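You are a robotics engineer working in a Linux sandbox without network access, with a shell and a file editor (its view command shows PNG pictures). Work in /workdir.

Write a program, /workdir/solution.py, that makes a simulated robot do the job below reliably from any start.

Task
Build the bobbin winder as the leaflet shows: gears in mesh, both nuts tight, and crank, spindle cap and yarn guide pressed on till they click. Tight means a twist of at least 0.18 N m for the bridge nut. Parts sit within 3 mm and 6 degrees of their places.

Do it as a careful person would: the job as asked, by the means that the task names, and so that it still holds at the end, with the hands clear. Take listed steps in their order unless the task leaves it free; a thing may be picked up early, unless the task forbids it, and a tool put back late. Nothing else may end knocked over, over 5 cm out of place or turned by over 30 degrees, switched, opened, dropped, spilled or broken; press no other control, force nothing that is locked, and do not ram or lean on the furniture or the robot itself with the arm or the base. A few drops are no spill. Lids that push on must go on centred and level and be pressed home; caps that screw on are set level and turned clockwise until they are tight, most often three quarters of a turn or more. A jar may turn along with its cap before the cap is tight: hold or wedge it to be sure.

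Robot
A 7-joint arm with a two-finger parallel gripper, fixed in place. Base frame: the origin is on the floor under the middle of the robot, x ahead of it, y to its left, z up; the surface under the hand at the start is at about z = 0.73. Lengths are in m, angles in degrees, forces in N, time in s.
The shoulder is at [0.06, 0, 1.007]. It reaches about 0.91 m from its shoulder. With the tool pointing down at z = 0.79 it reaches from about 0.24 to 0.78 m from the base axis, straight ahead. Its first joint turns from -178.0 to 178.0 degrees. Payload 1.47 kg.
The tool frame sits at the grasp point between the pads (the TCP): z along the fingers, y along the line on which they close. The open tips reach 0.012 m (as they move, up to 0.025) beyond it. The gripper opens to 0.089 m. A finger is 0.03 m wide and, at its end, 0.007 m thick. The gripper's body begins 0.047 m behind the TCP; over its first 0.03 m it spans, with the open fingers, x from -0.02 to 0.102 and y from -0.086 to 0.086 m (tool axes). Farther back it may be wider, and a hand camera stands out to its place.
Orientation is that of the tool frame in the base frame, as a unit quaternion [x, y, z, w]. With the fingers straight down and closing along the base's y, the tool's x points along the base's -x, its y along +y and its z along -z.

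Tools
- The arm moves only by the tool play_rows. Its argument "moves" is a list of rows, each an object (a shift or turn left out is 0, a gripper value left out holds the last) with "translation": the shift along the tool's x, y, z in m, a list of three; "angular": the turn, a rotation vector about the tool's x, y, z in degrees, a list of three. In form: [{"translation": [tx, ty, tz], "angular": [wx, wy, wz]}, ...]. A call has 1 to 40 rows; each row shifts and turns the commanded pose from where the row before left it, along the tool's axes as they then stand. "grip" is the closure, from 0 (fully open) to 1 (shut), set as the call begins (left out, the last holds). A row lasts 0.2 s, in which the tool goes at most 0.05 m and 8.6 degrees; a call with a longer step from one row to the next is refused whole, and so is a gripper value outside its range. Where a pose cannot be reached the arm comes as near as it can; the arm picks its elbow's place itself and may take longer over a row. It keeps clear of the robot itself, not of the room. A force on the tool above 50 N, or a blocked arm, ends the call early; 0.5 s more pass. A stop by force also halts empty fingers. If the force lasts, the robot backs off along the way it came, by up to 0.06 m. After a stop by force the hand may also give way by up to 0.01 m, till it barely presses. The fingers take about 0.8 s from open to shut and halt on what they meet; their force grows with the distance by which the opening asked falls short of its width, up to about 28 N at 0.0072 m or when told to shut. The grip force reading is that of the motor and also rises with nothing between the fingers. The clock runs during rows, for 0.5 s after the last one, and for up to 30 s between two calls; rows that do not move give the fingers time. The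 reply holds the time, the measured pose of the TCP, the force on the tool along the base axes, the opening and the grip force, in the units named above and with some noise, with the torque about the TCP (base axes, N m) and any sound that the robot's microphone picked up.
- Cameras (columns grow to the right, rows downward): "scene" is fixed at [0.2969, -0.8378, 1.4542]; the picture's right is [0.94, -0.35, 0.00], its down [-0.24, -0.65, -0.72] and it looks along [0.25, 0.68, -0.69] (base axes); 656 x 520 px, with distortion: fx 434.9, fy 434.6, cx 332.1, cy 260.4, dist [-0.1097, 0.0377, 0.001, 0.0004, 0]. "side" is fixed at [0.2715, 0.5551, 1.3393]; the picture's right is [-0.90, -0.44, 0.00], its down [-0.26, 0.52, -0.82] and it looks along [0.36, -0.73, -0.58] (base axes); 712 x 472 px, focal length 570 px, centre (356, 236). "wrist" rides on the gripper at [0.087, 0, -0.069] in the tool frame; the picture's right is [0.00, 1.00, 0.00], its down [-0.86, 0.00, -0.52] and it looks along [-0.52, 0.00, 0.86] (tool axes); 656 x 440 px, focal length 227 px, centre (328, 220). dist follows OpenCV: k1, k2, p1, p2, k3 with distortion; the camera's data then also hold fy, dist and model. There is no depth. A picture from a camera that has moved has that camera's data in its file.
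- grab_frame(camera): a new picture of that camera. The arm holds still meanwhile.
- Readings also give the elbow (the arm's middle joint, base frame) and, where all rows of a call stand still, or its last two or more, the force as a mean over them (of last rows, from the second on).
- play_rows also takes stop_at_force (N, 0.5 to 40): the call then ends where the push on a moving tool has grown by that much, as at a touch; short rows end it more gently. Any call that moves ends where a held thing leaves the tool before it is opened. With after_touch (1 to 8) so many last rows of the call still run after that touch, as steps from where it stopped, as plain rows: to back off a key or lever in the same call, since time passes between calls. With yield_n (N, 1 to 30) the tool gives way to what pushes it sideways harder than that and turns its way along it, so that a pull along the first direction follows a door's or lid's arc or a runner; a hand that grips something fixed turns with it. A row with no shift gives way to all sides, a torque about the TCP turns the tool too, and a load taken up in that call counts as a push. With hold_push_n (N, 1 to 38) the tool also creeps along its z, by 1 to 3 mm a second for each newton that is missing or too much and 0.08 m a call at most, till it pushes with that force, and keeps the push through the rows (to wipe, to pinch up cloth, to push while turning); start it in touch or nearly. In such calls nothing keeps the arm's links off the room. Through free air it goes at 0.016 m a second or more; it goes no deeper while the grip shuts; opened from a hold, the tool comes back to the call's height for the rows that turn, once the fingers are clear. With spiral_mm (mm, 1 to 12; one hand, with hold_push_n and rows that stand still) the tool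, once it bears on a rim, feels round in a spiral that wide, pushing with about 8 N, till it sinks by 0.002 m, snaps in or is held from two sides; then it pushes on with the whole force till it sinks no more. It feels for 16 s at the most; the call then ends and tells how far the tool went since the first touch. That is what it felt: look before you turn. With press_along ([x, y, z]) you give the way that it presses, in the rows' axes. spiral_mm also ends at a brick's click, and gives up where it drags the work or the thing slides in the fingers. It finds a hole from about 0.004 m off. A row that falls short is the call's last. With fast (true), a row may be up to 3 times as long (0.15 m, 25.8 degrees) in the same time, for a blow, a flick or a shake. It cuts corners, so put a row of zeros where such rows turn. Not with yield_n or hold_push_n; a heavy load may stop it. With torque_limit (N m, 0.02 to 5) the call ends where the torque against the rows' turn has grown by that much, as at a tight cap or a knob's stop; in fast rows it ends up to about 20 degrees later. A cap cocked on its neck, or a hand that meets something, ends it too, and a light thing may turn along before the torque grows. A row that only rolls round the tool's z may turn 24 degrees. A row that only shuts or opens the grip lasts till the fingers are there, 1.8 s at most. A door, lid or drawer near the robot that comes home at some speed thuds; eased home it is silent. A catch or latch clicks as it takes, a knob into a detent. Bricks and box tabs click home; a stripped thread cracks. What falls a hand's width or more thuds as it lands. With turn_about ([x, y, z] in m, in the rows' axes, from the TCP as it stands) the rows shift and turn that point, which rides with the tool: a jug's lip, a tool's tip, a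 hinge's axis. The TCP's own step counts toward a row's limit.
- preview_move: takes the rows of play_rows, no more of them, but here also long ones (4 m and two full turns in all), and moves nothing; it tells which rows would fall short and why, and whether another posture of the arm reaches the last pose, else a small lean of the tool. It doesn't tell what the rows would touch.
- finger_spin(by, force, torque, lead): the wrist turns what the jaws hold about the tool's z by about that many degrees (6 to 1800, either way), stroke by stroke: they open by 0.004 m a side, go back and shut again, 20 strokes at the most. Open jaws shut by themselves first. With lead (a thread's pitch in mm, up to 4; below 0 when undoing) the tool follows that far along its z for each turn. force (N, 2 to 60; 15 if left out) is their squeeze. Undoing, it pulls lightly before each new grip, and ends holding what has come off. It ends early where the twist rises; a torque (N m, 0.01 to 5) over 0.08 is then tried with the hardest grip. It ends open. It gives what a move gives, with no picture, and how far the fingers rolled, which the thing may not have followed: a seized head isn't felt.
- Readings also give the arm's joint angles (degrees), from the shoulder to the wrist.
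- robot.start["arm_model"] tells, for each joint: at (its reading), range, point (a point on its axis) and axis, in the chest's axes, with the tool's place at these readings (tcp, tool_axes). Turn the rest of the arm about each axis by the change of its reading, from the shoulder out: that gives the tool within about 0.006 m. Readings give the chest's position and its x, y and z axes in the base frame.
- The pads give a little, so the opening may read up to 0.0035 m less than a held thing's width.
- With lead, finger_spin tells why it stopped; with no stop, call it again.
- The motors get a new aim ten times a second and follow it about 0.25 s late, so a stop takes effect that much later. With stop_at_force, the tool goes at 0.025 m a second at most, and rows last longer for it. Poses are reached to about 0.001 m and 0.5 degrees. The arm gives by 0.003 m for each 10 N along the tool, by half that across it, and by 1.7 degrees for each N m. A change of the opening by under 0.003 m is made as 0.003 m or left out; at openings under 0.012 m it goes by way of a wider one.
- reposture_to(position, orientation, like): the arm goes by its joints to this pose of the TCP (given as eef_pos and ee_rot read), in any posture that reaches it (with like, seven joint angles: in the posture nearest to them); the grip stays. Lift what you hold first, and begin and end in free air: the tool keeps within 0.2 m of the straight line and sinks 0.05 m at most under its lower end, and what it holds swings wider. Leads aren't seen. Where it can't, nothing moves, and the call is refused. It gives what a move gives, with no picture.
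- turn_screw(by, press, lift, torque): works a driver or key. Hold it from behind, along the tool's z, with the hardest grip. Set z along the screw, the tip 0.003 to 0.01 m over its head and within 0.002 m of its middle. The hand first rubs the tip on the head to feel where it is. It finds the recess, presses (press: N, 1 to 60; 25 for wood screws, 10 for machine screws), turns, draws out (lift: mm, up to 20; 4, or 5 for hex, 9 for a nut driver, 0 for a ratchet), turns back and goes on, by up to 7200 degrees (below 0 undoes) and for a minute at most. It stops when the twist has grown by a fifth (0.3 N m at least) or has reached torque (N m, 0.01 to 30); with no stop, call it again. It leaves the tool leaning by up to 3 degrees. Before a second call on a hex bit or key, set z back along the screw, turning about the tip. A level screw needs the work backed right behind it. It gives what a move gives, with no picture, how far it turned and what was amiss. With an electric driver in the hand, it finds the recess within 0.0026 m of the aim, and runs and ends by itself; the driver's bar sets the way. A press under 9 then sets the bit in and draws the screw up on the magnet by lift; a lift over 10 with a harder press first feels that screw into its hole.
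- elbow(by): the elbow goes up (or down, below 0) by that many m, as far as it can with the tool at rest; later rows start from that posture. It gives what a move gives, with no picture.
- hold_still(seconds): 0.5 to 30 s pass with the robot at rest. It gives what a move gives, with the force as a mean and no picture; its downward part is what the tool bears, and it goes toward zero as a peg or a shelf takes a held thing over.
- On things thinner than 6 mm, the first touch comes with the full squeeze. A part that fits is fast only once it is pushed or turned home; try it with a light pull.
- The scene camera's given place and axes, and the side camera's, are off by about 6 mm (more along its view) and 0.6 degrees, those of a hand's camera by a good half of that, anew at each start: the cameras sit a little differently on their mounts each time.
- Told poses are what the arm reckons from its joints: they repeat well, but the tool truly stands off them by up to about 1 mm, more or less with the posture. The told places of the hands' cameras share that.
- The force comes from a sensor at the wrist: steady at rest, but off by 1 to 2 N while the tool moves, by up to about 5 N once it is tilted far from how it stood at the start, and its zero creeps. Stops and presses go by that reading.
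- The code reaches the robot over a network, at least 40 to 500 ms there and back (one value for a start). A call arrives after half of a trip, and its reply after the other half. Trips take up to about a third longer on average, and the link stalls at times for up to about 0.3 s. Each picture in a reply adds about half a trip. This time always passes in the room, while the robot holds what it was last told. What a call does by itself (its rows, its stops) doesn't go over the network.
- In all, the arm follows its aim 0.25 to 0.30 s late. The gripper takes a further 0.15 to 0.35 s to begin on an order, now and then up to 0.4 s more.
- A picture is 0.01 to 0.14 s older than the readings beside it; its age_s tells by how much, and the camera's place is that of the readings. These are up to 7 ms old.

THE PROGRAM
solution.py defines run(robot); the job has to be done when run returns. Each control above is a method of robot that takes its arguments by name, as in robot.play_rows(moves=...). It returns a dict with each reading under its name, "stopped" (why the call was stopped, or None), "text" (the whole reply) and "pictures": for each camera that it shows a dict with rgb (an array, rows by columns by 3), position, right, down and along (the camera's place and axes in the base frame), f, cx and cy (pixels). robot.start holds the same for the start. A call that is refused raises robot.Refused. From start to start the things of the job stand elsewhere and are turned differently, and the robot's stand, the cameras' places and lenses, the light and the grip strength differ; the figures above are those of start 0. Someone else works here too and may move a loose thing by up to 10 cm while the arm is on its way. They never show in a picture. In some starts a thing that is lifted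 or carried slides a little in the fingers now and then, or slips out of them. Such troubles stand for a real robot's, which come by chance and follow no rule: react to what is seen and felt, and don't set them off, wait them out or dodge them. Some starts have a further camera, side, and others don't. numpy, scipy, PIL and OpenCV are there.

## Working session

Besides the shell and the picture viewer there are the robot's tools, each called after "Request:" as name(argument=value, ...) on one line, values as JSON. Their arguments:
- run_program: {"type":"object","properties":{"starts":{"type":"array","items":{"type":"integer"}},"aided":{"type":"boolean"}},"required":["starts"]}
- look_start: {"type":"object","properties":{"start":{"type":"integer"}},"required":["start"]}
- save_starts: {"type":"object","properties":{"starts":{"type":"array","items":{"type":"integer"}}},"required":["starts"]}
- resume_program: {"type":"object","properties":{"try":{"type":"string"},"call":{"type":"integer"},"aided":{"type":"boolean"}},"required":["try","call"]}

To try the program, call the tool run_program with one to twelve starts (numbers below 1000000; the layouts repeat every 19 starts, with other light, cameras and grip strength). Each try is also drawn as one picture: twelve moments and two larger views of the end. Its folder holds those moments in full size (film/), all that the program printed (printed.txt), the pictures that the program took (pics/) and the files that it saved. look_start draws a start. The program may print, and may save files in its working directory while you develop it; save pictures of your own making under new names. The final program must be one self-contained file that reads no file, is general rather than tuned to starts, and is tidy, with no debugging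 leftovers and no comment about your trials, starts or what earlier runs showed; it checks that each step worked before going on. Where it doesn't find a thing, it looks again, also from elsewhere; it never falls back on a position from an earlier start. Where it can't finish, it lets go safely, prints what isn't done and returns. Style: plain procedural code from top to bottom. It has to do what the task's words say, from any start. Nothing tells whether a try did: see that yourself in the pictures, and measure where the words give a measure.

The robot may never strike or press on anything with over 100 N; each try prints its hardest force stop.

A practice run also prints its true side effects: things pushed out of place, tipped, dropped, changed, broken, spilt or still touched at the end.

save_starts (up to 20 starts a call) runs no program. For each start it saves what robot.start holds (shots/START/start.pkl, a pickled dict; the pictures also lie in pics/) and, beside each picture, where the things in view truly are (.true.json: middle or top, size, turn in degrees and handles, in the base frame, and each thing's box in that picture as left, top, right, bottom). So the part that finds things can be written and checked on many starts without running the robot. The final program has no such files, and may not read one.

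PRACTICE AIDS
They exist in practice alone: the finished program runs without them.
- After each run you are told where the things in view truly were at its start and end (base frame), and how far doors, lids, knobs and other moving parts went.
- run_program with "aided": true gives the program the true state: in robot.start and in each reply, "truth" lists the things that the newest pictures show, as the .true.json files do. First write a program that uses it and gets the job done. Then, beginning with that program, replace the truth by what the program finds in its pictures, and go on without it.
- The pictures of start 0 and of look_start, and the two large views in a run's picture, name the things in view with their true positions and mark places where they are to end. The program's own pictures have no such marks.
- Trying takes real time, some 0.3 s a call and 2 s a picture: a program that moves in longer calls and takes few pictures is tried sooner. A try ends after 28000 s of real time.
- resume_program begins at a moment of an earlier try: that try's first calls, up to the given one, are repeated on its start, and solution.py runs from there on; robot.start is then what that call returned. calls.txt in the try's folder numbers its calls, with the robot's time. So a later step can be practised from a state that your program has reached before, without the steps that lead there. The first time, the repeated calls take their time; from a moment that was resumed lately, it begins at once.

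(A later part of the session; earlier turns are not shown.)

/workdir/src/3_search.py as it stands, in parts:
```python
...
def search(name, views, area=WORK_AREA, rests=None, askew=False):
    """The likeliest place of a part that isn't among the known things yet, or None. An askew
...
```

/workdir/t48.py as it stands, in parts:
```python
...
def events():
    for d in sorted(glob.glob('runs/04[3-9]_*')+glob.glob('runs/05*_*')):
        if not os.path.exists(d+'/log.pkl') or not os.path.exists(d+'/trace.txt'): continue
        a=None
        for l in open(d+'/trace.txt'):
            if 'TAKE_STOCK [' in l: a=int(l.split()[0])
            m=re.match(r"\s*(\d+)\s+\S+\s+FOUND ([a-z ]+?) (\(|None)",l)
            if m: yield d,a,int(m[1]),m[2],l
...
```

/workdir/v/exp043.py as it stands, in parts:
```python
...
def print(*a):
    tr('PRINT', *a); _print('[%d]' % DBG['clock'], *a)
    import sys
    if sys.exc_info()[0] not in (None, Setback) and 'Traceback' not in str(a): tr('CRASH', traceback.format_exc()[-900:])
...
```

```bash
cd /workdir && python - <<'E'
import re
L=open('runs/045_start160/trace.txt').read().split('\n')
for i,l in enumerate(L):
    m=re.search(r"F \[([^\]]*)\]",l)
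    tail=l.split('] ')[-1]
    if ('force' in tail and 'touch' not in tail and 'push' not in tail) or '52' in tail and ' N' in tail:
        print('\n'.join(x[:260] for x in L[i-7:i+3]));print('--')
E
export OMP_NUM_THREADS=1 OPENBLAS_NUM_THREADS=1; python - <<'E'
import t48
for i,e in enumerate(t48.events()):
    if '045_start114' in e[0] or ('045_start160' in e[0] and 'weight' in e[3]): print(i,e[:4])
E
ls runs/045_start160/pics | wc -l
```

```text
1709 2609.0     . play 3 p [0.4437, 0.5497, 0.9398] F [0.4, 0.3, -0.8] Tz 0.02 o 0.0889 g 0.2 q [53, 22, 2, 104, -1, 23, 0] 
1710 2609.0     LOOK -> (370, '') (1s)
1710 2609.0     IS_THERE -> tension weight True 0.42 err [-82.5 694.6  -7. ] tilt 0 (0s)
1711 2610.9     . play 1 grip=1.0 p [0.4437, 0.5496, 0.9399] F [0.5, 0.2, -0.8] Tz 0.03 o 0.0 g 22.8 q [53, 22, 2, 104, -1, 23, 0] 
1712 2612.4     . repo 0 p [0.4839, 0.6117, 0.9394] F [-0.1, -0.2, -1.0] Tz 0.01 o 0.0 g 22.1 q [56, 44, 0, 65, -5, 52, 14] 
1713 2613.8     . play 4 p [0.4844, 0.6123, 0.869] F [-0.2, 0.3, -0.2] Tz -0.01 o 0.0 g 22.9 q [56, 48, 0, 70, -6, 43, 15] 
1714 2615.6     . play 6 p [0.4959, 0.6295, 0.8486] F [-6.2, -2.9, 25.2] Tz -0.07 o 0.0 g 22.0 q [56, 54, 1, 64, -6, 42, 14] 
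1715 2616.9     . play 4 p [0.4945, 0.6326, 0.846] F [0.1, 0.5, -0.3] Tz -0.02 o 0.0 g 22.3 q [56, 54, 1, 64, -6, 41, 15] stops so far: 1, the hardest at 52 N / stopped in row 4: the force on the tool passed its limit at 52 N (the readings are from after the s
1716 2618.3      . play 17 stop_a=4 p [0.4964, 0.634, 0.844] F [-0.4, 0.2, -0.2] Tz -0.04 o 0.0 g 22.5 q [56, 54, 1, 63, -6, 42, 14] stops so far: 1, the hardest at 52 N / stopped in row 4: touch
1716 2618.3     FEEL_WAY -> short 57.0 (1s)
--
1710 2609.0     LOOK -> (370, '') (1s)
1710 2609.0     IS_THERE -> tension weight True 0.42 err [-82.5 694.6  -7. ] tilt 0 (0s)
1711 2610.9     . play 1 grip=1.0 p [0.4437, 0.5496, 0.9399] F [0.5, 0.2, -0.8] Tz 0.03 o 0.0 g 22.8 q [53, 22, 2, 104, -1, 23, 0] 
1712 2612.4     . repo 0 p [0.4839, 0.6117, 0.9394] F [-0.1, -0.2, -1.0] Tz 0.01 o 0.0 g 22.1 q [56, 44, 0, 65, -5, 52, 14] 
1713 2613.8     . play 4 p [0.4844, 0.6123, 0.869] F [-0.2, 0.3, -0.2] Tz -0.01 o 0.0 g 22.9 q [56, 48, 0, 70, -6, 43, 15] 
1714 2615.6     . play 6 p [0.4959, 0.6295, 0.8486] F [-6.2, -2.9, 25.2] Tz -0.07 o 0.0 g 22.0 q [56, 54, 1, 64, -6, 42, 14] 
1715 2616.9     . play 4 p [0.4945, 0.6326, 0.846] F [0.1, 0.5, -0.3] Tz -0.02 o 0.0 g 22.3 q [56, 54, 1, 64, -6, 41, 15] stops so far: 1, the hardest at 52 N / stopped in row 4: the force on the tool passed its limit at 52 N (the readings are from after the s
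1716 2618.3      . play 17 stop_a=4 p [0.4964, 0.634, 0.844] F [-0.4, 0.2, -0.2] Tz -0.04 o 0.0 g 22.5 q [56, 54, 1, 63, -6, 42, 14] stops so far: 1, the hardest at 52 N / stopped in row 4: touch
1716 2618.3     FEEL_WAY -> short 57.0 (1s)
1716 2618.3   PRINT Beginning again: the tension weight had to be shifted clear.
--
1713 2613.8     . play 4 p [0.4844, 0.6123, 0.869] F [-0.2, 0.3, -0.2] Tz -0.01 o 0.0 g 22.9 q [56, 48, 0, 70, -6, 43, 15] 
1714 2615.6     . play 6 p [0.4959, 0.6295, 0.8486] F [-6.2, -2.9, 25.2] Tz -0.07 o 0.0 g 22.0 q [56, 54, 1, 64, -6, 42, 14] 
1715 2616.9     . play 4 p [0.4945, 0.6326, 0.846] F [0.1, 0.5, -0.3] Tz -0.02 o 0.0 g 22.3 q [56, 54, 1, 64, -6, 41, 15] stops so far: 1, the hardest at 52 N / stopped in row 4: the force on the tool passed its limit at 52 N (the readings are from after the s
1716 2618.3      . play 17 stop_a=4 p [0.4964, 0.634, 0.844] F [-0.4, 0.2, -0.2] Tz -0.04 o 0.0 g 22.5 q [56, 54, 1, 63, -6, 42, 14] stops so far: 1, the hardest at 52 N / stopped in row 4: touch
1716 2618.3     FEEL_WAY -> short 57.0 (1s)
1716 2618.3   PRINT Beginning again: the tension weight had to be shifted clear.
1716 2618.3   GET_CLEAR 
1717 2619.6    . play 4 p [0.4953, 0.633, 0.844] F [0.3, 0.5, 0.0] Tz 0.0 o 0.0 g 22.7 q [56, 54, 1, 63, -6, 42, 15] stops so far: 1, the hardest at 52 N
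1718 2621.1    . play 1 grip=0.91 p [0.4953, 0.6335, 0.8457] F [-0.1, 0.8, 2.3] Tz 0.0 o 0.0076 g 0.0 q [56, 54, 1, 63, -6, 42, 15] stops so far: 1, the hardest at 52 N
1719 2622.9    . play 6 p [0.4825, 0.6196, 0.8905] F [0.4, 0.3, -0.6] Tz 0.01 o 0.0079 g 0.1 q [56, 46, 1, 69, -6, 43, 15] stops so far: 1, the hardest at 52 N
--
1714 2615.6     . play 6 p [0.4959, 0.6295, 0.8486] F [-6.2, -2.9, 25.2] Tz -0.07 o 0.0 g 22.0 q [56, 54, 1, 64, -6, 42, 14] 
1715 2616.9     . play 4 p [0.4945, 0.6326, 0.846] F [0.1, 0.5, -0.3] Tz -0.02 o 0.0 g 22.3 q [56, 54, 1, 64, -6, 41, 15] stops so far: 1, the hardest at 52 N / stopped in row 4: the force on the tool passed its limit at 52 N (the readings are from after the s
1716 2618.3      . play 17 stop_a=4 p [0.4964, 0.634, 0.844] F [-0.4, 0.2, -0.2] Tz -0.04 o 0.0 g 22.5 q [56, 54, 1, 63, -6, 42, 14] stops so far: 1, the hardest at 52 N / stopped in row 4: touch
1716 2618.3     FEEL_WAY -> short 57.0 (1s)
1716 2618.3   PRINT Beginning again: the tension weight had to be shifted clear.
1716 2618.3   GET_CLEAR 
1717 2619.6    . play 4 p [0.4953, 0.633, 0.844] F [0.3, 0.5, 0.0] Tz 0.0 o 0.0 g 22.7 q [56, 54, 1, 63, -6, 42, 15] stops so far: 1, the hardest at 52 N
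1718 2621.1    . play 1 grip=0.91 p [0.4953, 0.6335, 0.8457] F [-0.1, 0.8, 2.3] Tz 0.0 o 0.0076 g 0.0 q [56, 54, 1, 63, -6, 42, 15] stops so far: 1, the hardest at 52 N
1719 2622.9    . play 6 p [0.4825, 0.6196, 0.8905] F [0.4, 0.3, -0.6] Tz 0.01 o 0.0079 g 0.1 q [56, 46, 1, 69, -6, 43, 15] stops so far: 1, the hardest at 52 N
1720 2624.1    . play 3 p [0.4835, 0.6203, 0.8917] F [0.3, 0.4, -0.6] Tz 0.0 o 0.0079 g 0.0 q [56, 46, 1, 69, -6, 44, 15] stops so far: 1, the hardest at 52 N
--
1715 2616.9     . play 4 p [0.4945, 0.6326, 0.846] F [0.1, 0.5, -0.3] Tz -0.02 o 0.0 g 22.3 q [56, 54, 1, 64, -6, 41, 15] stops so far: 1, the hardest at 52 N / stopped in row 4: the force on the tool passed its limit at 52 N (the readings are from after the s
1716 2618.3      . play 17 stop_a=4 p [0.4964, 0.634, 0.844] F [-0.4, 0.2, -0.2] Tz -0.04 o 0.0 g 22.5 q [56, 54, 1, 63, -6, 42, 14] stops so far: 1, the hardest at 52 N / stopped in row 4: touch
1716 2618.3     FEEL_WAY -> short 57.0 (1s)
1716 2618.3   PRINT Beginning again: the tension weight had to be shifted clear.
1716 2618.3   GET_CLEAR 
1717 2619.6    . play 4 p [0.4953, 0.633, 0.844] F [0.3, 0.5, 0.0] Tz 0.0 o 0.0 g 22.7 q [56, 54, 1, 63, -6, 42, 15] stops so far: 1, the hardest at 52 N
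1718 2621.1    . play 1 grip=0.91 p [0.4953, 0.6335, 0.8457] F [-0.1, 0.8, 2.3] Tz 0.0 o 0.0076 g 0.0 q [56, 54, 1, 63, -6, 42, 15] stops so far: 1, the hardest at 52 N
1719 2622.9    . play 6 p [0.4825, 0.6196, 0.8905] F [0.4, 0.3, -0.6] Tz 0.01 o 0.0079 g 0.1 q [56, 46, 1, 69, -6, 43, 15] stops so far: 1, the hardest at 52 N
1720 2624.1    . play 3 p [0.4835, 0.6203, 0.8917] F [0.3, 0.4, -0.6] Tz 0.0 o 0.0079 g 0.0 q [56, 46, 1, 69, -6, 44, 15] stops so far: 1, the hardest at 52 N
1720 2624.1   TAKE_STOCK ['tension weight']
--
1716 2618.3      . play 17 stop_a=4 p [0.4964, 0.634, 0.844] F [-0.4, 0.2, -0.2] Tz -0.04 o 0.0 g 22.5 q [56, 54, 1, 63, -6, 42, 14] stops so far: 1, the hardest at 52 N / stopped in row 4: touch
1716 2618.3     FEEL_WAY -> short 57.0 (1s)
1716 2618.3   PRINT Beginning again: the tension weight had to be shifted clear.
1716 2618.3   GET_CLEAR 
1717 2619.6    . play 4 p [0.4953, 0.633, 0.844] F [0.3, 0.5, 0.0] Tz 0.0 o 0.0 g 22.7 q [56, 54, 1, 63, -6, 42, 15] stops so far: 1, the hardest at 52 N
1718 2621.1    . play 1 grip=0.91 p [0.4953, 0.6335, 0.8457] F [-0.1, 0.8, 2.3] Tz 0.0 o 0.0076 g 0.0 q [56, 54, 1, 63, -6, 42, 15] stops so far: 1, the hardest at 52 N
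1719 2622.9    . play 6 p [0.4825, 0.6196, 0.8905] F [0.4, 0.3, -0.6] Tz 0.01 o 0.0079 g 0.1 q [56, 46, 1, 69, -6, 43, 15] stops so far: 1, the hardest at 52 N
1720 2624.1    . play 3 p [0.4835, 0.6203, 0.8917] F [0.3, 0.4, -0.6] Tz 0.0 o 0.0079 g 0.0 q [56, 46, 1, 69, -6, 44, 15] stops so far: 1, the hardest at 52 N
1720 2624.1   TAKE_STOCK ['tension weight']
1721 2625.4    . play 3 p [0.4837, 0.6201, 0.9805] F [0.1, 0.1, -0.6] Tz -0.01 o 0.0079 g 0.0 q [56, 44, 2, 59, -5, 56, 14] stops so far: 1, the hardest at 52 N
--
1716 2618.3   PRINT Beginning again: the tension weight had to be shifted clear.
1716 2618.3   GET_CLEAR 
1717 2619.6    . play 4 p [0.4953, 0.633, 0.844] F [0.3, 0.5, 0.0] Tz 0.0 o 0.0 g 22.7 q [56, 54, 1, 63, -6, 42, 15] stops so far: 1, the hardest at 52 N
1718 2621.1    . play 1 grip=0.91 p [0.4953, 0.6335, 0.8457] F [-0.1, 0.8, 2.3] Tz 0.0 o 0.0076 g 0.0 q [56, 54, 1, 63, -6, 42, 15] stops so far: 1, the hardest at 52 N
1719 2622.9    . play 6 p [0.4825, 0.6196, 0.8905] F [0.4, 0.3, -0.6] Tz 0.01 o 0.0079 g 0.1 q [56, 46, 1, 69, -6, 43, 15] stops so far: 1, the hardest at 52 N
1720 2624.1    . play 3 p [0.4835, 0.6203, 0.8917] F [0.3, 0.4, -0.6] Tz 0.0 o 0.0079 g 0.0 q [56, 46, 1, 69, -6, 44, 15] stops so far: 1, the hardest at 52 N
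1720 2624.1   TAKE_STOCK ['tension weight']
1721 2625.4    . play 3 p [0.4837, 0.6201, 0.9805] F [0.1, 0.1, -0.6] Tz -0.01 o 0.0079 g 0.0 q [56, 44, 2, 59, -5, 56, 14] stops so far: 1, the hardest at 52 N
1722 2627.0    . play 1 grip=0.0 p [0.4838, 0.6199, 0.9804] F [0.3, 0.1, -1.0] Tz 0.0 o 0.0886 g 0.1 q [56, 44, 2, 59, -5, 56, 14] stops so far: 1, the hardest at 52 N
1723 2629.8    . repo 0 p [0.3554, 0.239, 0.98] F [0.1, 0.9, -0.7] Tz -0.05 o 0.0886 g 0.0 q [39, -39, 0, 160, 0, 28, 0] stops so far: 1, the hardest at 52 N
--
1716 2618.3   GET_CLEAR 
1717 2619.6    . play 4 p [0.4953, 0.633, 0.844] F [0.3, 0.5, 0.0] Tz 0.0 o 0.0 g 22.7 q [56, 54, 1, 63, -6, 42, 15] stops so far: 1, the hardest at 52 N
1718 2621.1    . play 1 grip=0.91 p [0.4953, 0.6335, 0.8457] F [-0.1, 0.8, 2.3] Tz 0.0 o 0.0076 g 0.0 q [56, 54, 1, 63, -6, 42, 15] stops so far: 1, the hardest at 52 N
1719 2622.9    . play 6 p [0.4825, 0.6196, 0.8905] F [0.4, 0.3, -0.6] Tz 0.01 o 0.0079 g 0.1 q [56, 46, 1, 69, -6, 43, 15] stops so far: 1, the hardest at 52 N
1720 2624.1    . play 3 p [0.4835, 0.6203, 0.8917] F [0.3, 0.4, -0.6] Tz 0.0 o 0.0079 g 0.0 q [56, 46, 1, 69, -6, 44, 15] stops so far: 1, the hardest at 52 N
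1720 2624.1   TAKE_STOCK ['tension weight']
1721 2625.4    . play 3 p [0.4837, 0.6201, 0.9805] F [0.1, 0.1, -0.6] Tz -0.01 o 0.0079 g 0.0 q [56, 44, 2, 59, -5, 56, 14] stops so far: 1, the hardest at 52 N
1722 2627.0    . play 1 grip=0.0 p [0.4838, 0.6199, 0.9804] F [0.3, 0.1, -1.0] Tz 0.0 o 0.0886 g 0.1 q [56, 44, 2, 59, -5, 56, 14] stops so far: 1, the hardest at 52 N
1723 2629.8    . repo 0 p [0.3554, 0.239, 0.98] F [0.1, 0.9, -0.7] Tz -0.05 o 0.0886 g 0.0 q [39, -39, 0, 160, 0, 28, 0] stops so far: 1, the hardest at 52 N
1724 2630.9    . play 3 p [0.3554, 0.2393, 0.9799] F [0.3, 1.0, -0.4] Tz -0.04 o 0.0886 g 0.1 q [39, -38, 0, 160, 0, 29, 0] stops so far: 1, the hardest at 52 N
--
1717 2619.6    . play 4 p [0.4953, 0.633, 0.844] F [0.3, 0.5, 0.0] Tz 0.0 o 0.0 g 22.7 q [56, 54, 1, 63, -6, 42, 15] stops so far: 1, the hardest at 52 N
1718 2621.1    . play 1 grip=0.91 p [0.4953, 0.6335, 0.8457] F [-0.1, 0.8, 2.3] Tz 0.0 o 0.0076 g 0.0 q [56, 54, 1, 63, -6, 42, 15] stops so far: 1, the hardest at 52 N
1719 2622.9    . play 6 p [0.4825, 0.6196, 0.8905] F [0.4, 0.3, -0.6] Tz 0.01 o 0.0079 g 0.1 q [56, 46, 1, 69, -6, 43, 15] stops so far: 1, the hardest at 52 N
1720 2624.1    . play 3 p [0.4835, 0.6203, 0.8917] F [0.3, 0.4, -0.6] Tz 0.0 o 0.0079 g 0.0 q [56, 46, 1, 69, -6, 44, 15] stops so far: 1, the hardest at 52 N
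1720 2624.1   TAKE_STOCK ['tension weight']
1721 2625.4    . play 3 p [0.4837, 0.6201, 0.9805] F [0.1, 0.1, -0.6] Tz -0.01 o 0.0079 g 0.0 q [56, 44, 2, 59, -5, 56, 14] stops so far: 1, the hardest at 52 N
1722 2627.0    . play 1 grip=0.0 p [0.4838, 0.6199, 0.9804] F [0.3, 0.1, -1.0] Tz 0.0 o 0.0886 g 0.1 q [56, 44, 2, 59, -5, 56, 14] stops so far: 1, the hardest at 52 N
1723 2629.8    . repo 0 p [0.3554, 0.239, 0.98] F [0.1, 0.9, -0.7] Tz -0.05 o 0.0886 g 0.0 q [39, -39, 0, 160, 0, 28, 0] stops so far: 1, the hardest at 52 N
1724 2630.9    . play 3 p [0.3554, 0.2393, 0.9799] F [0.3, 1.0, -0.4] Tz -0.04 o 0.0886 g 0.1 q [39, -38, 0, 160, 0, 29, 0] stops so far: 1, the hardest at 52 N
1725 2630.9    LOOK -> (371, '') (1s)
--
1718 2621.1    . play 1 grip=0.91 p [0.4953, 0.6335, 0.8457] F [-0.1, 0.8, 2.3] Tz 0.0 o 0.0076 g 0.0 q [56, 54, 1, 63, -6, 42, 15] stops so far: 1, the hardest at 52 N
1719 2622.9    . play 6 p [0.4825, 0.6196, 0.8905] F [0.4, 0.3, -0.6] Tz 0.01 o 0.0079 g 0.1 q [56, 46, 1, 69, -6, 43, 15] stops so far: 1, the hardest at 52 N
1720 2624.1    . play 3 p [0.4835, 0.6203, 0.8917] F [0.3, 0.4, -0.6] Tz 0.0 o 0.0079 g 0.0 q [56, 46, 1, 69, -6, 44, 15] stops so far: 1, the hardest at 52 N
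1720 2624.1   TAKE_STOCK ['tension weight']
1721 2625.4    . play 3 p [0.4837, 0.6201, 0.9805] F [0.1, 0.1, -0.6] Tz -0.01 o 0.0079 g 0.0 q [56, 44, 2, 59, -5, 56, 14] stops so far: 1, the hardest at 52 N
1722 2627.0    . play 1 grip=0.0 p [0.4838, 0.6199, 0.9804] F [0.3, 0.1, -1.0] Tz 0.0 o 0.0886 g 0.1 q [56, 44, 2, 59, -5, 56, 14] stops so far: 1, the hardest at 52 N
1723 2629.8    . repo 0 p [0.3554, 0.239, 0.98] F [0.1, 0.9, -0.7] Tz -0.05 o 0.0886 g 0.0 q [39, -39, 0, 160, 0, 28, 0] stops so far: 1, the hardest at 52 N
1724 2630.9    . play 3 p [0.3554, 0.2393, 0.9799] F [0.3, 1.0, -0.4] Tz -0.04 o 0.0886 g 0.1 q [39, -38, 0, 160, 0, 29, 0] stops so far: 1, the hardest at 52 N
1725 2630.9    LOOK -> (371, '') (1s)
1726 2632.6    . repo 0 p [0.4369, 0.046, 0.9795] F [0.8, 2.2, -0.2] Tz -0.17 o 0.0886 g 0.0 q [7, -39, 0, 160, 0, 28, 0] stops so far: 1, the hardest at 52 N
--
1720 2624.1    . play 3 p [0.4835, 0.6203, 0.8917] F [0.3, 0.4, -0.6] Tz 0.0 o 0.0079 g 0.0 q [56, 46, 1, 69, -6, 44, 15] stops so far: 1, the hardest at 52 N
1720 2624.1   TAKE_STOCK ['tension weight']
1721 2625.4    . play 3 p [0.4837, 0.6201, 0.9805] F [0.1, 0.1, -0.6] Tz -0.01 o 0.0079 g 0.0 q [56, 44, 2, 59, -5, 56, 14] stops so far: 1, the hardest at 52 N
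1722 2627.0    . play 1 grip=0.0 p [0.4838, 0.6199, 0.9804] F [0.3, 0.1, -1.0] Tz 0.0 o 0.0886 g 0.1 q [56, 44, 2, 59, -5, 56, 14] stops so far: 1, the hardest at 52 N
1723 2629.8    . repo 0 p [0.3554, 0.239, 0.98] F [0.1, 0.9, -0.7] Tz -0.05 o 0.0886 g 0.0 q [39, -39, 0, 160, 0, 28, 0] stops so far: 1, the hardest at 52 N
1724 2630.9    . play 3 p [0.3554, 0.2393, 0.9799] F [0.3, 1.0, -0.4] Tz -0.04 o 0.0886 g 0.1 q [39, -38, 0, 160, 0, 29, 0] stops so far: 1, the hardest at 52 N
1725 2630.9    LOOK -> (371, '') (1s)
1726 2632.6    . repo 0 p [0.4369, 0.046, 0.9795] F [0.8, 2.2, -0.2] Tz -0.17 o 0.0886 g 0.0 q [7, -39, 0, 160, 0, 28, 0] stops so far: 1, the hardest at 52 N
1727 2633.8    . play 3 p [0.4379, 0.0464, 0.9805] F [0.4, 2.3, -0.2] Tz -0.18 o 0.0886 g 0.0 q [7, -38, 0, 160, 0, 28, 0] stops so far: 1, the hardest at 52 N
1728 2633.8    LOOK -> (372, '') (0s)
--
1720 2624.1   TAKE_STOCK ['tension weight']
1721 2625.4    . play 3 p [0.4837, 0.6201, 0.9805] F [0.1, 0.1, -0.6] Tz -0.01 o 0.0079 g 0.0 q [56, 44, 2, 59, -5, 56, 14] stops so far: 1, the hardest at 52 N
1722 2627.0    . play 1 grip=0.0 p [0.4838, 0.6199, 0.9804] F [0.3, 0.1, -1.0] Tz 0.0 o 0.0886 g 0.1 q [56, 44, 2, 59, -5, 56, 14] stops so far: 1, the hardest at 52 N
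1723 2629.8    . repo 0 p [0.3554, 0.239, 0.98] F [0.1, 0.9, -0.7] Tz -0.05 o 0.0886 g 0.0 q [39, -39, 0, 160, 0, 28, 0] stops so far: 1, the hardest at 52 N
1724 2630.9    . play 3 p [0.3554, 0.2393, 0.9799] F [0.3, 1.0, -0.4] Tz -0.04 o 0.0886 g 0.1 q [39, -38, 0, 160, 0, 29, 0] stops so far: 1, the hardest at 52 N
< truncated lines 127-1614 >
...44, -57] stops so far: 1, the hardest at 52 N
1918 2920.6   . play 4 p [0.4947, 0.5678, 0.8429] F [0.0, -1.1, -0.7] Tz 0.01 o 0.0317 g 0.0 q [46, 44, 4, 82, 24, 38, -59] stops so far: 1, the hardest at 52 N
1919 2920.6   LOOK -> (427, '') (0s)
--
1914 2913.5   IS_THERE -> tension weight True 0.64 err [-88.2 677.9  -7. ] tilt 0 (0s)
1914 2913.5   PRINT Beginning again: the tension weight stands a little elsewhere.
1914 2913.5   GET_CLEAR 
1915 2915.0    . play 4 p [0.4958, 0.5748, 0.8434] F [0.0, -0.9, -0.5] Tz 0.0 o 0.0317 g 0.0 q [46, 46, 4, 76, 23, 43, -64] stops so far: 1, the hardest at 52 N
1916 2916.8    . play 6 p [0.4985, 0.5536, 0.8884] F [0.3, -1.5, -0.7] Tz 0.02 o 0.0317 g 0.2 q [44, 40, 4, 79, 23, 47, -64] stops so far: 1, the hardest at 52 N
1916 2916.8   CHOOSE_PART -> (array([0.4948, 0.6139, 0.742 ]), 'az 91 tilt 25', 0.032, array([0.3393, 0.49  ])) (2s)
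1917 2919.2   . repo 0 p [0.4963, 0.568, 0.8882] F [-0.2, -1.0, -0.3] Tz 0.0 o 0.0317 g 0.1 q [47, 41, 2, 79, 22, 44, -57] stops so far: 1, the hardest at 52 N
1918 2920.6   . play 4 p [0.4947, 0.5678, 0.8429] F [0.0, -1.1, -0.7] Tz 0.01 o 0.0317 g 0.0 q [46, 44, 4, 82, 24, 38, -59] stops so far: 1, the hardest at 52 N
1919 2920.6   LOOK -> (427, '') (0s)
1919 2920.6   IS_THERE -> tension weight True 0.55 err [-90.7 680.4  -7. ] tilt 0 (0s)
--
1915 2915.0    . play 4 p [0.4958, 0.5748, 0.8434] F [0.0, -0.9, -0.5] Tz 0.0 o 0.0317 g 0.0 q [46, 46, 4, 76, 23, 43, -64] stops so far: 1, the hardest at 52 N
1916 2916.8    . play 6 p [0.4985, 0.5536, 0.8884] F [0.3, -1.5, -0.7] Tz 0.02 o 0.0317 g 0.2 q [44, 40, 4, 79, 23, 47, -64] stops so far: 1, the hardest at 52 N
1916 2916.8   CHOOSE_PART -> (array([0.4948, 0.6139, 0.742 ]), 'az 91 tilt 25', 0.032, array([0.3393, 0.49  ])) (2s)
1917 2919.2   . repo 0 p [0.4963, 0.568, 0.8882] F [-0.2, -1.0, -0.3] Tz 0.0 o 0.0317 g 0.1 q [47, 41, 2, 79, 22, 44, -57] stops so far: 1, the hardest at 52 N
1918 2920.6   . play 4 p [0.4947, 0.5678, 0.8429] F [0.0, -1.1, -0.7] Tz 0.01 o 0.0317 g 0.0 q [46, 44, 4, 82, 24, 38, -59] stops so far: 1, the hardest at 52 N
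1919 2920.6   LOOK -> (427, '') (0s)
1919 2920.6   IS_THERE -> tension weight True 0.55 err [-90.7 680.4  -7. ] tilt 0 (0s)
1920 2922.5   . play 6 p [0.4935, 0.5935, 0.7931] F [-0.3, -0.6, -0.6] Tz 0.0 o 0.0317 g 0.0 q [49, 52, 2, 75, 24, 36, -58] stops so far: 1, the hardest at 52 N
1921 2923.7   . play 3 p [0.4929, 0.5944, 0.7932] F [0.3, -1.4, -0.8] Tz 0.03 o 0.0317 g 0.0 q [49, 52, 2, 75, 24, 36, -58] stops so far: 1, the hardest at 52 N
1922 2923.7   LOOK -> (428, '') (0s)
--
1916 2916.8    . play 6 p [0.4985, 0.5536, 0.8884] F [0.3, -1.5, -0.7] Tz 0.02 o 0.0317 g 0.2 q [44, 40, 4, 79, 23, 47, -64] stops so far: 1, the hardest at 52 N
1916 2916.8   CHOOSE_PART -> (array([0.4948, 0.6139, 0.742 ]), 'az 91 tilt 25', 0.032, array([0.3393, 0.49  ])) (2s)
1917 2919.2   . repo 0 p [0.4963, 0.568, 0.8882] F [-0.2, -1.0, -0.3] Tz 0.0 o 0.0317 g 0.1 q [47, 41, 2, 79, 22, 44, -57] stops so far: 1, the hardest at 52 N
1918 2920.6   . play 4 p [0.4947, 0.5678, 0.8429] F [0.0, -1.1, -0.7] Tz 0.01 o 0.0317 g 0.0 q [46, 44, 4, 82, 24, 38, -59] stops so far: 1, the hardest at 52 N
1919 2920.6   LOOK -> (427, '') (0s)
1919 2920.6   IS_THERE -> tension weight True 0.55 err [-90.7 680.4  -7. ] tilt 0 (0s)
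1920 2922.5   . play 6 p [0.4935, 0.5935, 0.7931] F [-0.3, -0.6, -0.6] Tz 0.0 o 0.0317 g 0.0 q [49, 52, 2, 75, 24, 36, -58] stops so far: 1, the hardest at 52 N
1921 2923.7   . play 3 p [0.4929, 0.5944, 0.7932] F [0.3, -1.4, -0.8] Tz 0.03 o 0.0317 g 0.0 q [49, 52, 2, 75, 24, 36, -58] stops so far: 1, the hardest at 52 N
1922 2923.7   LOOK -> (428, '') (0s)
1922 2923.7   IS_THERE -> tension weight True 0.69 err [-88.4 677.3  -7. ] tilt 0 (0s)
--
1918 2920.6   . play 4 p [0.4947, 0.5678, 0.8429] F [0.0, -1.1, -0.7] Tz 0.01 o 0.0317 g 0.0 q [46, 44, 4, 82, 24, 38, -59] stops so far: 1, the hardest at 52 N
1919 2920.6   LOOK -> (427, '') (0s)
1919 2920.6   IS_THERE -> tension weight True 0.55 err [-90.7 680.4  -7. ] tilt 0 (0s)
1920 2922.5   . play 6 p [0.4935, 0.5935, 0.7931] F [-0.3, -0.6, -0.6] Tz 0.0 o 0.0317 g 0.0 q [49, 52, 2, 75, 24, 36, -58] stops so far: 1, the hardest at 52 N
1921 2923.7   . play 3 p [0.4929, 0.5944, 0.7932] F [0.3, -1.4, -0.8] Tz 0.03 o 0.0317 g 0.0 q [49, 52, 2, 75, 24, 36, -58] stops so far: 1, the hardest at 52 N
1922 2923.7   LOOK -> (428, '') (0s)
1922 2923.7   IS_THERE -> tension weight True 0.69 err [-88.4 677.3  -7. ] tilt 0 (0s)
1923 2925.0   . play 3 p [0.4953, 0.5901, 0.793] F [-0.1, -1.3, -0.4] Tz 0.0 o 0.0317 g 0.1 q [48, 53, 4, 74, 24, 38, -61] stops so far: 1, the hardest at 52 N
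1924 2926.2   . play 3 p [0.4957, 0.5902, 0.7932] F [-0.4, -1.1, 0.0] Tz 0.01 o 0.0317 g 0.3 q [48, 53, 3, 74, 24, 37, -60] stops so far: 1, the hardest at 52 N
1925 2928.5    . play 11 stop_a=4 p [0.4949, 0.5986, 0.7749] F [-0.9, -1.7, 0.6] Tz -0.01 o 0.0317 g 0.1 q [49, 56, 3, 71, 24, 36, -60] stops so far: 1, the hardest at 52 N / stopped in row 7: touch
--
1919 2920.6   LOOK -> (427, '') (0s)
1919 2920.6   IS_THERE -> tension weight True 0.55 err [-90.7 680.4  -7. ] tilt 0 (0s)
1920 2922.5   . play 6 p [0.4935, 0.5935, 0.7931] F [-0.3, -0.6, -0.6] Tz 0.0 o 0.0317 g 0.0 q [49, 52, 2, 75, 24, 36, -58] stops so far: 1, the hardest at 52 N
1921 2923.7   . play 3 p [0.4929, 0.5944, 0.7932] F [0.3, -1.4, -0.8] Tz 0.03 o 0.0317 g 0.0 q [49, 52, 2, 75, 24, 36, -58] stops so far: 1, the hardest at 52 N
1922 2923.7   LOOK -> (428, '') (0s)
1922 2923.7   IS_THERE -> tension weight True 0.69 err [-88.4 677.3  -7. ] tilt 0 (0s)
1923 2925.0   . play 3 p [0.4953, 0.5901, 0.793] F [-0.1, -1.3, -0.4] Tz 0.0 o 0.0317 g 0.1 q [48, 53, 4, 74, 24, 38, -61] stops so far: 1, the hardest at 52 N
1924 2926.2   . play 3 p [0.4957, 0.5902, 0.7932] F [-0.4, -1.1, 0.0] Tz 0.01 o 0.0317 g 0.3 q [48, 53, 3, 74, 24, 37, -60] stops so far: 1, the hardest at 52 N
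1925 2928.5    . play 11 stop_a=4 p [0.4949, 0.5986, 0.7749] F [-0.9, -1.7, 0.6] Tz -0.01 o 0.0317 g 0.1 q [49, 56, 3, 71, 24, 36, -60] stops so far: 1, the hardest at 52 N / stopped in row 7: touch
1925 2928.5   FEEL_WAY -> short 15.0 (2s)
--
1919 2920.6   IS_THERE -> tension weight True 0.55 err [-90.7 680.4  -7. ] tilt 0 (0s)
1920 2922.5   . play 6 p [0.4935, 0.5935, 0.7931] F [-0.3, -0.6, -0.6] Tz 0.0 o 0.0317 g 0.0 q [49, 52, 2, 75, 24, 36, -58] stops so far: 1, the hardest at 52 N
1921 2923.7   . play 3 p [0.4929, 0.5944, 0.7932] F [0.3, -1.4, -0.8] Tz 0.03 o 0.0317 g 0.0 q [49, 52, 2, 75, 24, 36, -58] stops so far: 1, the hardest at 52 N
1922 2923.7   LOOK -> (428, '') (0s)
1922 2923.7   IS_THERE -> tension weight True 0.69 err [-88.4 677.3  -7. ] tilt 0 (0s)
1923 2925.0   . play 3 p [0.4953, 0.5901, 0.793] F [-0.1, -1.3, -0.4] Tz 0.0 o 0.0317 g 0.1 q [48, 53, 4, 74, 24, 38, -61] stops so far: 1, the hardest at 52 N
1924 2926.2   . play 3 p [0.4957, 0.5902, 0.7932] F [-0.4, -1.1, 0.0] Tz 0.01 o 0.0317 g 0.3 q [48, 53, 3, 74, 24, 37, -60] stops so far: 1, the hardest at 52 N
1925 2928.5    . play 11 stop_a=4 p [0.4949, 0.5986, 0.7749] F [-0.9, -1.7, 0.6] Tz -0.01 o 0.0317 g 0.1 q [49, 56, 3, 71, 24, 36, -60] stops so far: 1, the hardest at 52 N / stopped in row 7: touch
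1925 2928.5   FEEL_WAY -> short 15.0 (2s)
1925 2928.5   PRINT Beginning again: the fingers met something beside the tension weight.
--
1922 2923.7   IS_THERE -> tension weight True 0.69 err [-88.4 677.3  -7. ] tilt 0 (0s)
1923 2925.0   . play 3 p [0.4953, 0.5901, 0.793] F [-0.1, -1.3, -0.4] Tz 0.0 o 0.0317 g 0.1 q [48, 53, 4, 74, 24, 38, -61] stops so far: 1, the hardest at 52 N
1924 2926.2   . play 3 p [0.4957, 0.5902, 0.7932] F [-0.4, -1.1, 0.0] Tz 0.01 o 0.0317 g 0.3 q [48, 53, 3, 74, 24, 37, -60] stops so far: 1, the hardest at 52 N
1925 2928.5    . play 11 stop_a=4 p [0.4949, 0.5986, 0.7749] F [-0.9, -1.7, 0.6] Tz -0.01 o 0.0317 g 0.1 q [49, 56, 3, 71, 24, 36, -60] stops so far: 1, the hardest at 52 N / stopped in row 7: touch
1925 2928.5   FEEL_WAY -> short 15.0 (2s)
1925 2928.5   PRINT Beginning again: the fingers met something beside the tension weight.
1925 2928.5   GET_CLEAR 
1926 2929.8    . play 4 p [0.495, 0.5986, 0.7749] F [-0.8, -1.8, 0.2] Tz -0.01 o 0.0317 g 0.0 q [49, 56, 3, 72, 24, 36, -60] stops so far: 1, the hardest at 52 N
1927 2931.6    . play 6 p [0.4963, 0.5781, 0.8202] F [0.1, -0.8, -0.8] Tz 0.02 o 0.0317 g 0.0 q [47, 48, 4, 78, 23, 38, -60] stops so far: 1, the hardest at 52 N
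1928 2932.8    . play 3 p [0.4963, 0.5781, 0.8201] F [0.2, -0.7, -0.6] Tz 0.02 o 0.0317 g 0.1 q [47, 48, 4, 78, 23, 38, -60] stops so far: 1, the hardest at 52 N
--
1923 2925.0   . play 3 p [0.4953, 0.5901, 0.793] F [-0.1, -1.3, -0.4] Tz 0.0 o 0.0317 g 0.1 q [48, 53, 4, 74, 24, 38, -61] stops so far: 1, the hardest at 52 N
1924 2926.2   . play 3 p [0.4957, 0.5902, 0.7932] F [-0.4, -1.1, 0.0] Tz 0.01 o 0.0317 g 0.3 q [48, 53, 3, 74, 24, 37, -60] stops so far: 1, the hardest at 52 N
1925 2928.5    . play 11 stop_a=4 p [0.4949, 0.5986, 0.7749] F [-0.9, -1.7, 0.6] Tz -0.01 o 0.0317 g 0.1 q [49, 56, 3, 71, 24, 36, -60] stops so far: 1, the hardest at 52 N / stopped in row 7: touch
1925 2928.5   FEEL_WAY -> short 15.0 (2s)
1925 2928.5   PRINT Beginning again: the fingers met something beside the tension weight.
1925 2928.5   GET_CLEAR 
1926 2929.8    . play 4 p [0.495, 0.5986, 0.7749] F [-0.8, -1.8, 0.2] Tz -0.01 o 0.0317 g 0.0 q [49, 56, 3, 72, 24, 36, -60] stops so far: 1, the hardest at 52 N
1927 2931.6    . play 6 p [0.4963, 0.5781, 0.8202] F [0.1, -0.8, -0.8] Tz 0.02 o 0.0317 g 0.0 q [47, 48, 4, 78, 23, 38, -60] stops so far: 1, the hardest at 52 N
1928 2932.8    . play 3 p [0.4963, 0.5781, 0.8201] F [0.2, -0.7, -0.6] Tz 0.02 o 0.0317 g 0.1 q [47, 48, 4, 78, 23, 38, -60] stops so far: 1, the hardest at 52 N
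1928 2932.8  DO_STEP -> False (389s)
--
1924 2926.2   . play 3 p [0.4957, 0.5902, 0.7932] F [-0.4, -1.1, 0.0] Tz 0.01 o 0.0317 g 0.3 q [48, 53, 3, 74, 24, 37, -60] stops so far: 1, the hardest at 52 N
1925 2928.5    . play 11 stop_a=4 p [0.4949, 0.5986, 0.7749] F [-0.9, -1.7, 0.6] Tz -0.01 o 0.0317 g 0.1 q [49, 56, 3, 71, 24, 36, -60] stops so far: 1, the hardest at 52 N / stopped in row 7: touch
1925 2928.5   FEEL_WAY -> short 15.0 (2s)
1925 2928.5   PRINT Beginning again: the fingers met something beside the tension weight.
1925 2928.5   GET_CLEAR 
1926 2929.8    . play 4 p [0.495, 0.5986, 0.7749] F [-0.8, -1.8, 0.2] Tz -0.01 o 0.0317 g 0.0 q [49, 56, 3, 72, 24, 36, -60] stops so far: 1, the hardest at 52 N
1927 2931.6    . play 6 p [0.4963, 0.5781, 0.8202] F [0.1, -0.8, -0.8] Tz 0.02 o 0.0317 g 0.0 q [47, 48, 4, 78, 23, 38, -60] stops so far: 1, the hardest at 52 N
1928 2932.8    . play 3 p [0.4963, 0.5781, 0.8201] F [0.2, -0.7, -0.6] Tz 0.02 o 0.0317 g 0.1 q [47, 48, 4, 78, 23, 38, -60] stops so far: 1, the hardest at 52 N
1928 2932.8  DO_STEP -> False (389s)
1928 2932.8  GET_CLEAR 
--
1925 2928.5   PRINT Beginning again: the fingers met something beside the tension weight.
1925 2928.5   GET_CLEAR 
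1926 2929.8    . play 4 p [0.495, 0.5986, 0.7749] F [-0.8, -1.8, 0.2] Tz -0.01 o 0.0317 g 0.0 q [49, 56, 3, 72, 24, 36, -60] stops so far: 1, the hardest at 52 N
1927 2931.6    . play 6 p [0.4963, 0.5781, 0.8202] F [0.1, -0.8, -0.8] Tz 0.02 o 0.0317 g 0.0 q [47, 48, 4, 78, 23, 38, -60] stops so far: 1, the hardest at 52 N
1928 2932.8    . play 3 p [0.4963, 0.5781, 0.8201] F [0.2, -0.7, -0.6] Tz 0.02 o 0.0317 g 0.1 q [47, 48, 4, 78, 23, 38, -60] stops so far: 1, the hardest at 52 N
1928 2932.8  DO_STEP -> False (389s)
1928 2932.8  GET_CLEAR 
1929 2934.2   . play 4 p [0.4963, 0.5781, 0.8201] F [0.2, -0.6, -0.5] Tz 0.02 o 0.0317 g 0.1 q [47, 48, 4, 78, 23, 38, -60] stops so far: 1, the hardest at 52 N
1930 2936.0   . play 6 p [0.4973, 0.5564, 0.8657] F [-0.2, -0.8, -1.0] Tz 0.0 o 0.0317 g 0.0 q [45, 41, 4, 82, 23, 41, -60] stops so far: 1, the hardest at 52 N
1931 2937.2   . play 3 p [0.4969, 0.5576, 0.8653] F [-0.1, -0.8, -0.4] Tz 0.0 o 0.0317 g 0.0 q [45, 41, 4, 82, 23, 41, -60] stops so far: 1, the hardest at 52 N
--
1925 2928.5   GET_CLEAR 
1926 2929.8    . play 4 p [0.495, 0.5986, 0.7749] F [-0.8, -1.8, 0.2] Tz -0.01 o 0.0317 g 0.0 q [49, 56, 3, 72, 24, 36, -60] stops so far: 1, the hardest at 52 N
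1927 2931.6    . play 6 p [0.4963, 0.5781, 0.8202] F [0.1, -0.8, -0.8] Tz 0.02 o 0.0317 g 0.0 q [47, 48, 4, 78, 23, 38, -60] stops so far: 1, the hardest at 52 N
1928 2932.8    . play 3 p [0.4963, 0.5781, 0.8201] F [0.2, -0.7, -0.6] Tz 0.02 o 0.0317 g 0.1 q [47, 48, 4, 78, 23, 38, -60] stops so far: 1, the hardest at 52 N
1928 2932.8  DO_STEP -> False (389s)
1928 2932.8  GET_CLEAR 
1929 2934.2   . play 4 p [0.4963, 0.5781, 0.8201] F [0.2, -0.6, -0.5] Tz 0.02 o 0.0317 g 0.1 q [47, 48, 4, 78, 23, 38, -60] stops so far: 1, the hardest at 52 N
1930 2936.0   . play 6 p [0.4973, 0.5564, 0.8657] F [-0.2, -0.8, -1.0] Tz 0.0 o 0.0317 g 0.0 q [45, 41, 4, 82, 23, 41, -60] stops so far: 1, the hardest at 52 N
1931 2937.2   . play 3 p [0.4969, 0.5576, 0.8653] F [-0.1, -0.8, -0.4] Tz 0.0 o 0.0317 g 0.0 q [45, 41, 4, 82, 23, 41, -60] stops so far: 1, the hardest at 52 N
1931 2937.2  PRINT Not done: tension weight.
--
1926 2929.8    . play 4 p [0.495, 0.5986, 0.7749] F [-0.8, -1.8, 0.2] Tz -0.01 o 0.0317 g 0.0 q [49, 56, 3, 72, 24, 36, -60] stops so far: 1, the hardest at 52 N
1927 2931.6    . play 6 p [0.4963, 0.5781, 0.8202] F [0.1, -0.8, -0.8] Tz 0.02 o 0.0317 g 0.0 q [47, 48, 4, 78, 23, 38, -60] stops so far: 1, the hardest at 52 N
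1928 2932.8    . play 3 p [0.4963, 0.5781, 0.8201] F [0.2, -0.7, -0.6] Tz 0.02 o 0.0317 g 0.1 q [47, 48, 4, 78, 23, 38, -60] stops so far: 1, the hardest at 52 N
1928 2932.8  DO_STEP -> False (389s)
1928 2932.8  GET_CLEAR 
1929 2934.2   . play 4 p [0.4963, 0.5781, 0.8201] F [0.2, -0.6, -0.5] Tz 0.02 o 0.0317 g 0.1 q [47, 48, 4, 78, 23, 38, -60] stops so far: 1, the hardest at 52 N
1930 2936.0   . play 6 p [0.4973, 0.5564, 0.8657] F [-0.2, -0.8, -1.0] Tz 0.0 o 0.0317 g 0.0 q [45, 41, 4, 82, 23, 41, -60] stops so far: 1, the hardest at 52 N
1931 2937.2   . play 3 p [0.4969, 0.5576, 0.8653] F [-0.1, -0.8, -0.4] Tz 0.0 o 0.0317 g 0.0 q [45, 41, 4, 82, 23, 41, -60] stops so far: 1, the hardest at 52 N
1931 2937.2  PRINT Not done: tension weight.

--
154 ('runs/045_start114', 218, 259, 'nut')
155 ('runs/045_start114', 305, 346, 'nut')
156 ('runs/045_start114', 371, 412, 'nut')
157 ('runs/045_start114', 438, 479, 'nut')
158 ('runs/045_start114', 503, 544, 'nut')
159 ('runs/045_start114', 553, 594, 'nut')
160 ('runs/045_start114', 607, 648, 'nut')
161 ('runs/045_start114', 651, 690, 'nut')
162 ('runs/045_start114', 704, 745, 'nut')
227 ('runs/045_start160', 1574, 1615, 'tension weight')
228 ('runs/045_start160', 1621, 1662, 'tension weight')
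229 ('runs/045_start160', 1668, 1707, 'tension weight')
230 ('runs/045_start160', 1720, 1761, 'tension weight')
231 ('runs/045_start160', 1767, 1808, 'tension weight')
232 ('runs/045_start160', 1821, 1862, 'tension weight')
233 ('runs/045_start160', 1864, 1903, 'tension weight')
864
```

```bash
cd /workdir && md5sum solution.py && cat src_038/*.py | md5sum && wc -l solution.py && python -m py_compile solution.py && echo compiled && python lint.py | grep -v shadows | head -20; grep -n -i -E "truth|open\(|pickle|debug|np\.save|imwrite|trial|start [0-9]" solution.py | head
```

```text
e373b688820cb50ee1f1a88a090c1d78  solution.py
e373b688820cb50ee1f1a88a090c1d78  -
2005 solution.py
compiled
unused top ['run']
snap_to_edges unused {'mark'}
long []
```

```bash
cd /workdir && ls -dt tries/* runs/* 2>/dev/null | head -12; ls | head -100
```

```text
runs/045_start160
runs/045_start126
runs/045_start120
runs/045_start117
runs/045_start114
runs/045_start119
runs/044_start124
runs/044_start121
runs/044_start115
runs/044_start123
runs/044_start116
runs/044_start117
__pycache__
build.sh
cal.pkl
dbg.py
dev.py
ed.py
exp.py
exp_aside.py
exp_crank.py
exp_drag.py
exp_drop.py
exp_guide.py
exp_nut.py
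exp_plate.py
exp_survey.py
g_base.pkl
g_base.py
g_parts.py
gaps.py
geo.py
kin.py
lab.py
layouts.pkl
lib0.py
lib1.py
lint.py
mover.py
pics
prog.py
rs.sh
runs
shots
solution.py
src
src_019
src_024
src_027
src_029
src_031
src_035
src_038
src_044
src_045
start0
t.py
t10.py
t11.py
t12.py
t13.py
t14.py
t15.py
t16.py
t17.py
t18.py
t19.py
t2.py
t20.py
t21.py
t22.py
t23.py
t24.py
t25.py
t26.py
t27.py
t28.py
t29.py
t3.py
t30.py
t31.py
t32.py
t33.py
t34.py
t35.py
t36.py
t37.py
t38.py
t39.py
t4.py
t40.py
t41.py
t42.py
t43.py
t44.py
t45.py
t46.py
t47.py
t48.py
t49.py
t5.py
t50.py
t51.py
t52.py
t53.py
t54.py
t6.py
t7.py
t8.py
t9.py
tv.sh
```

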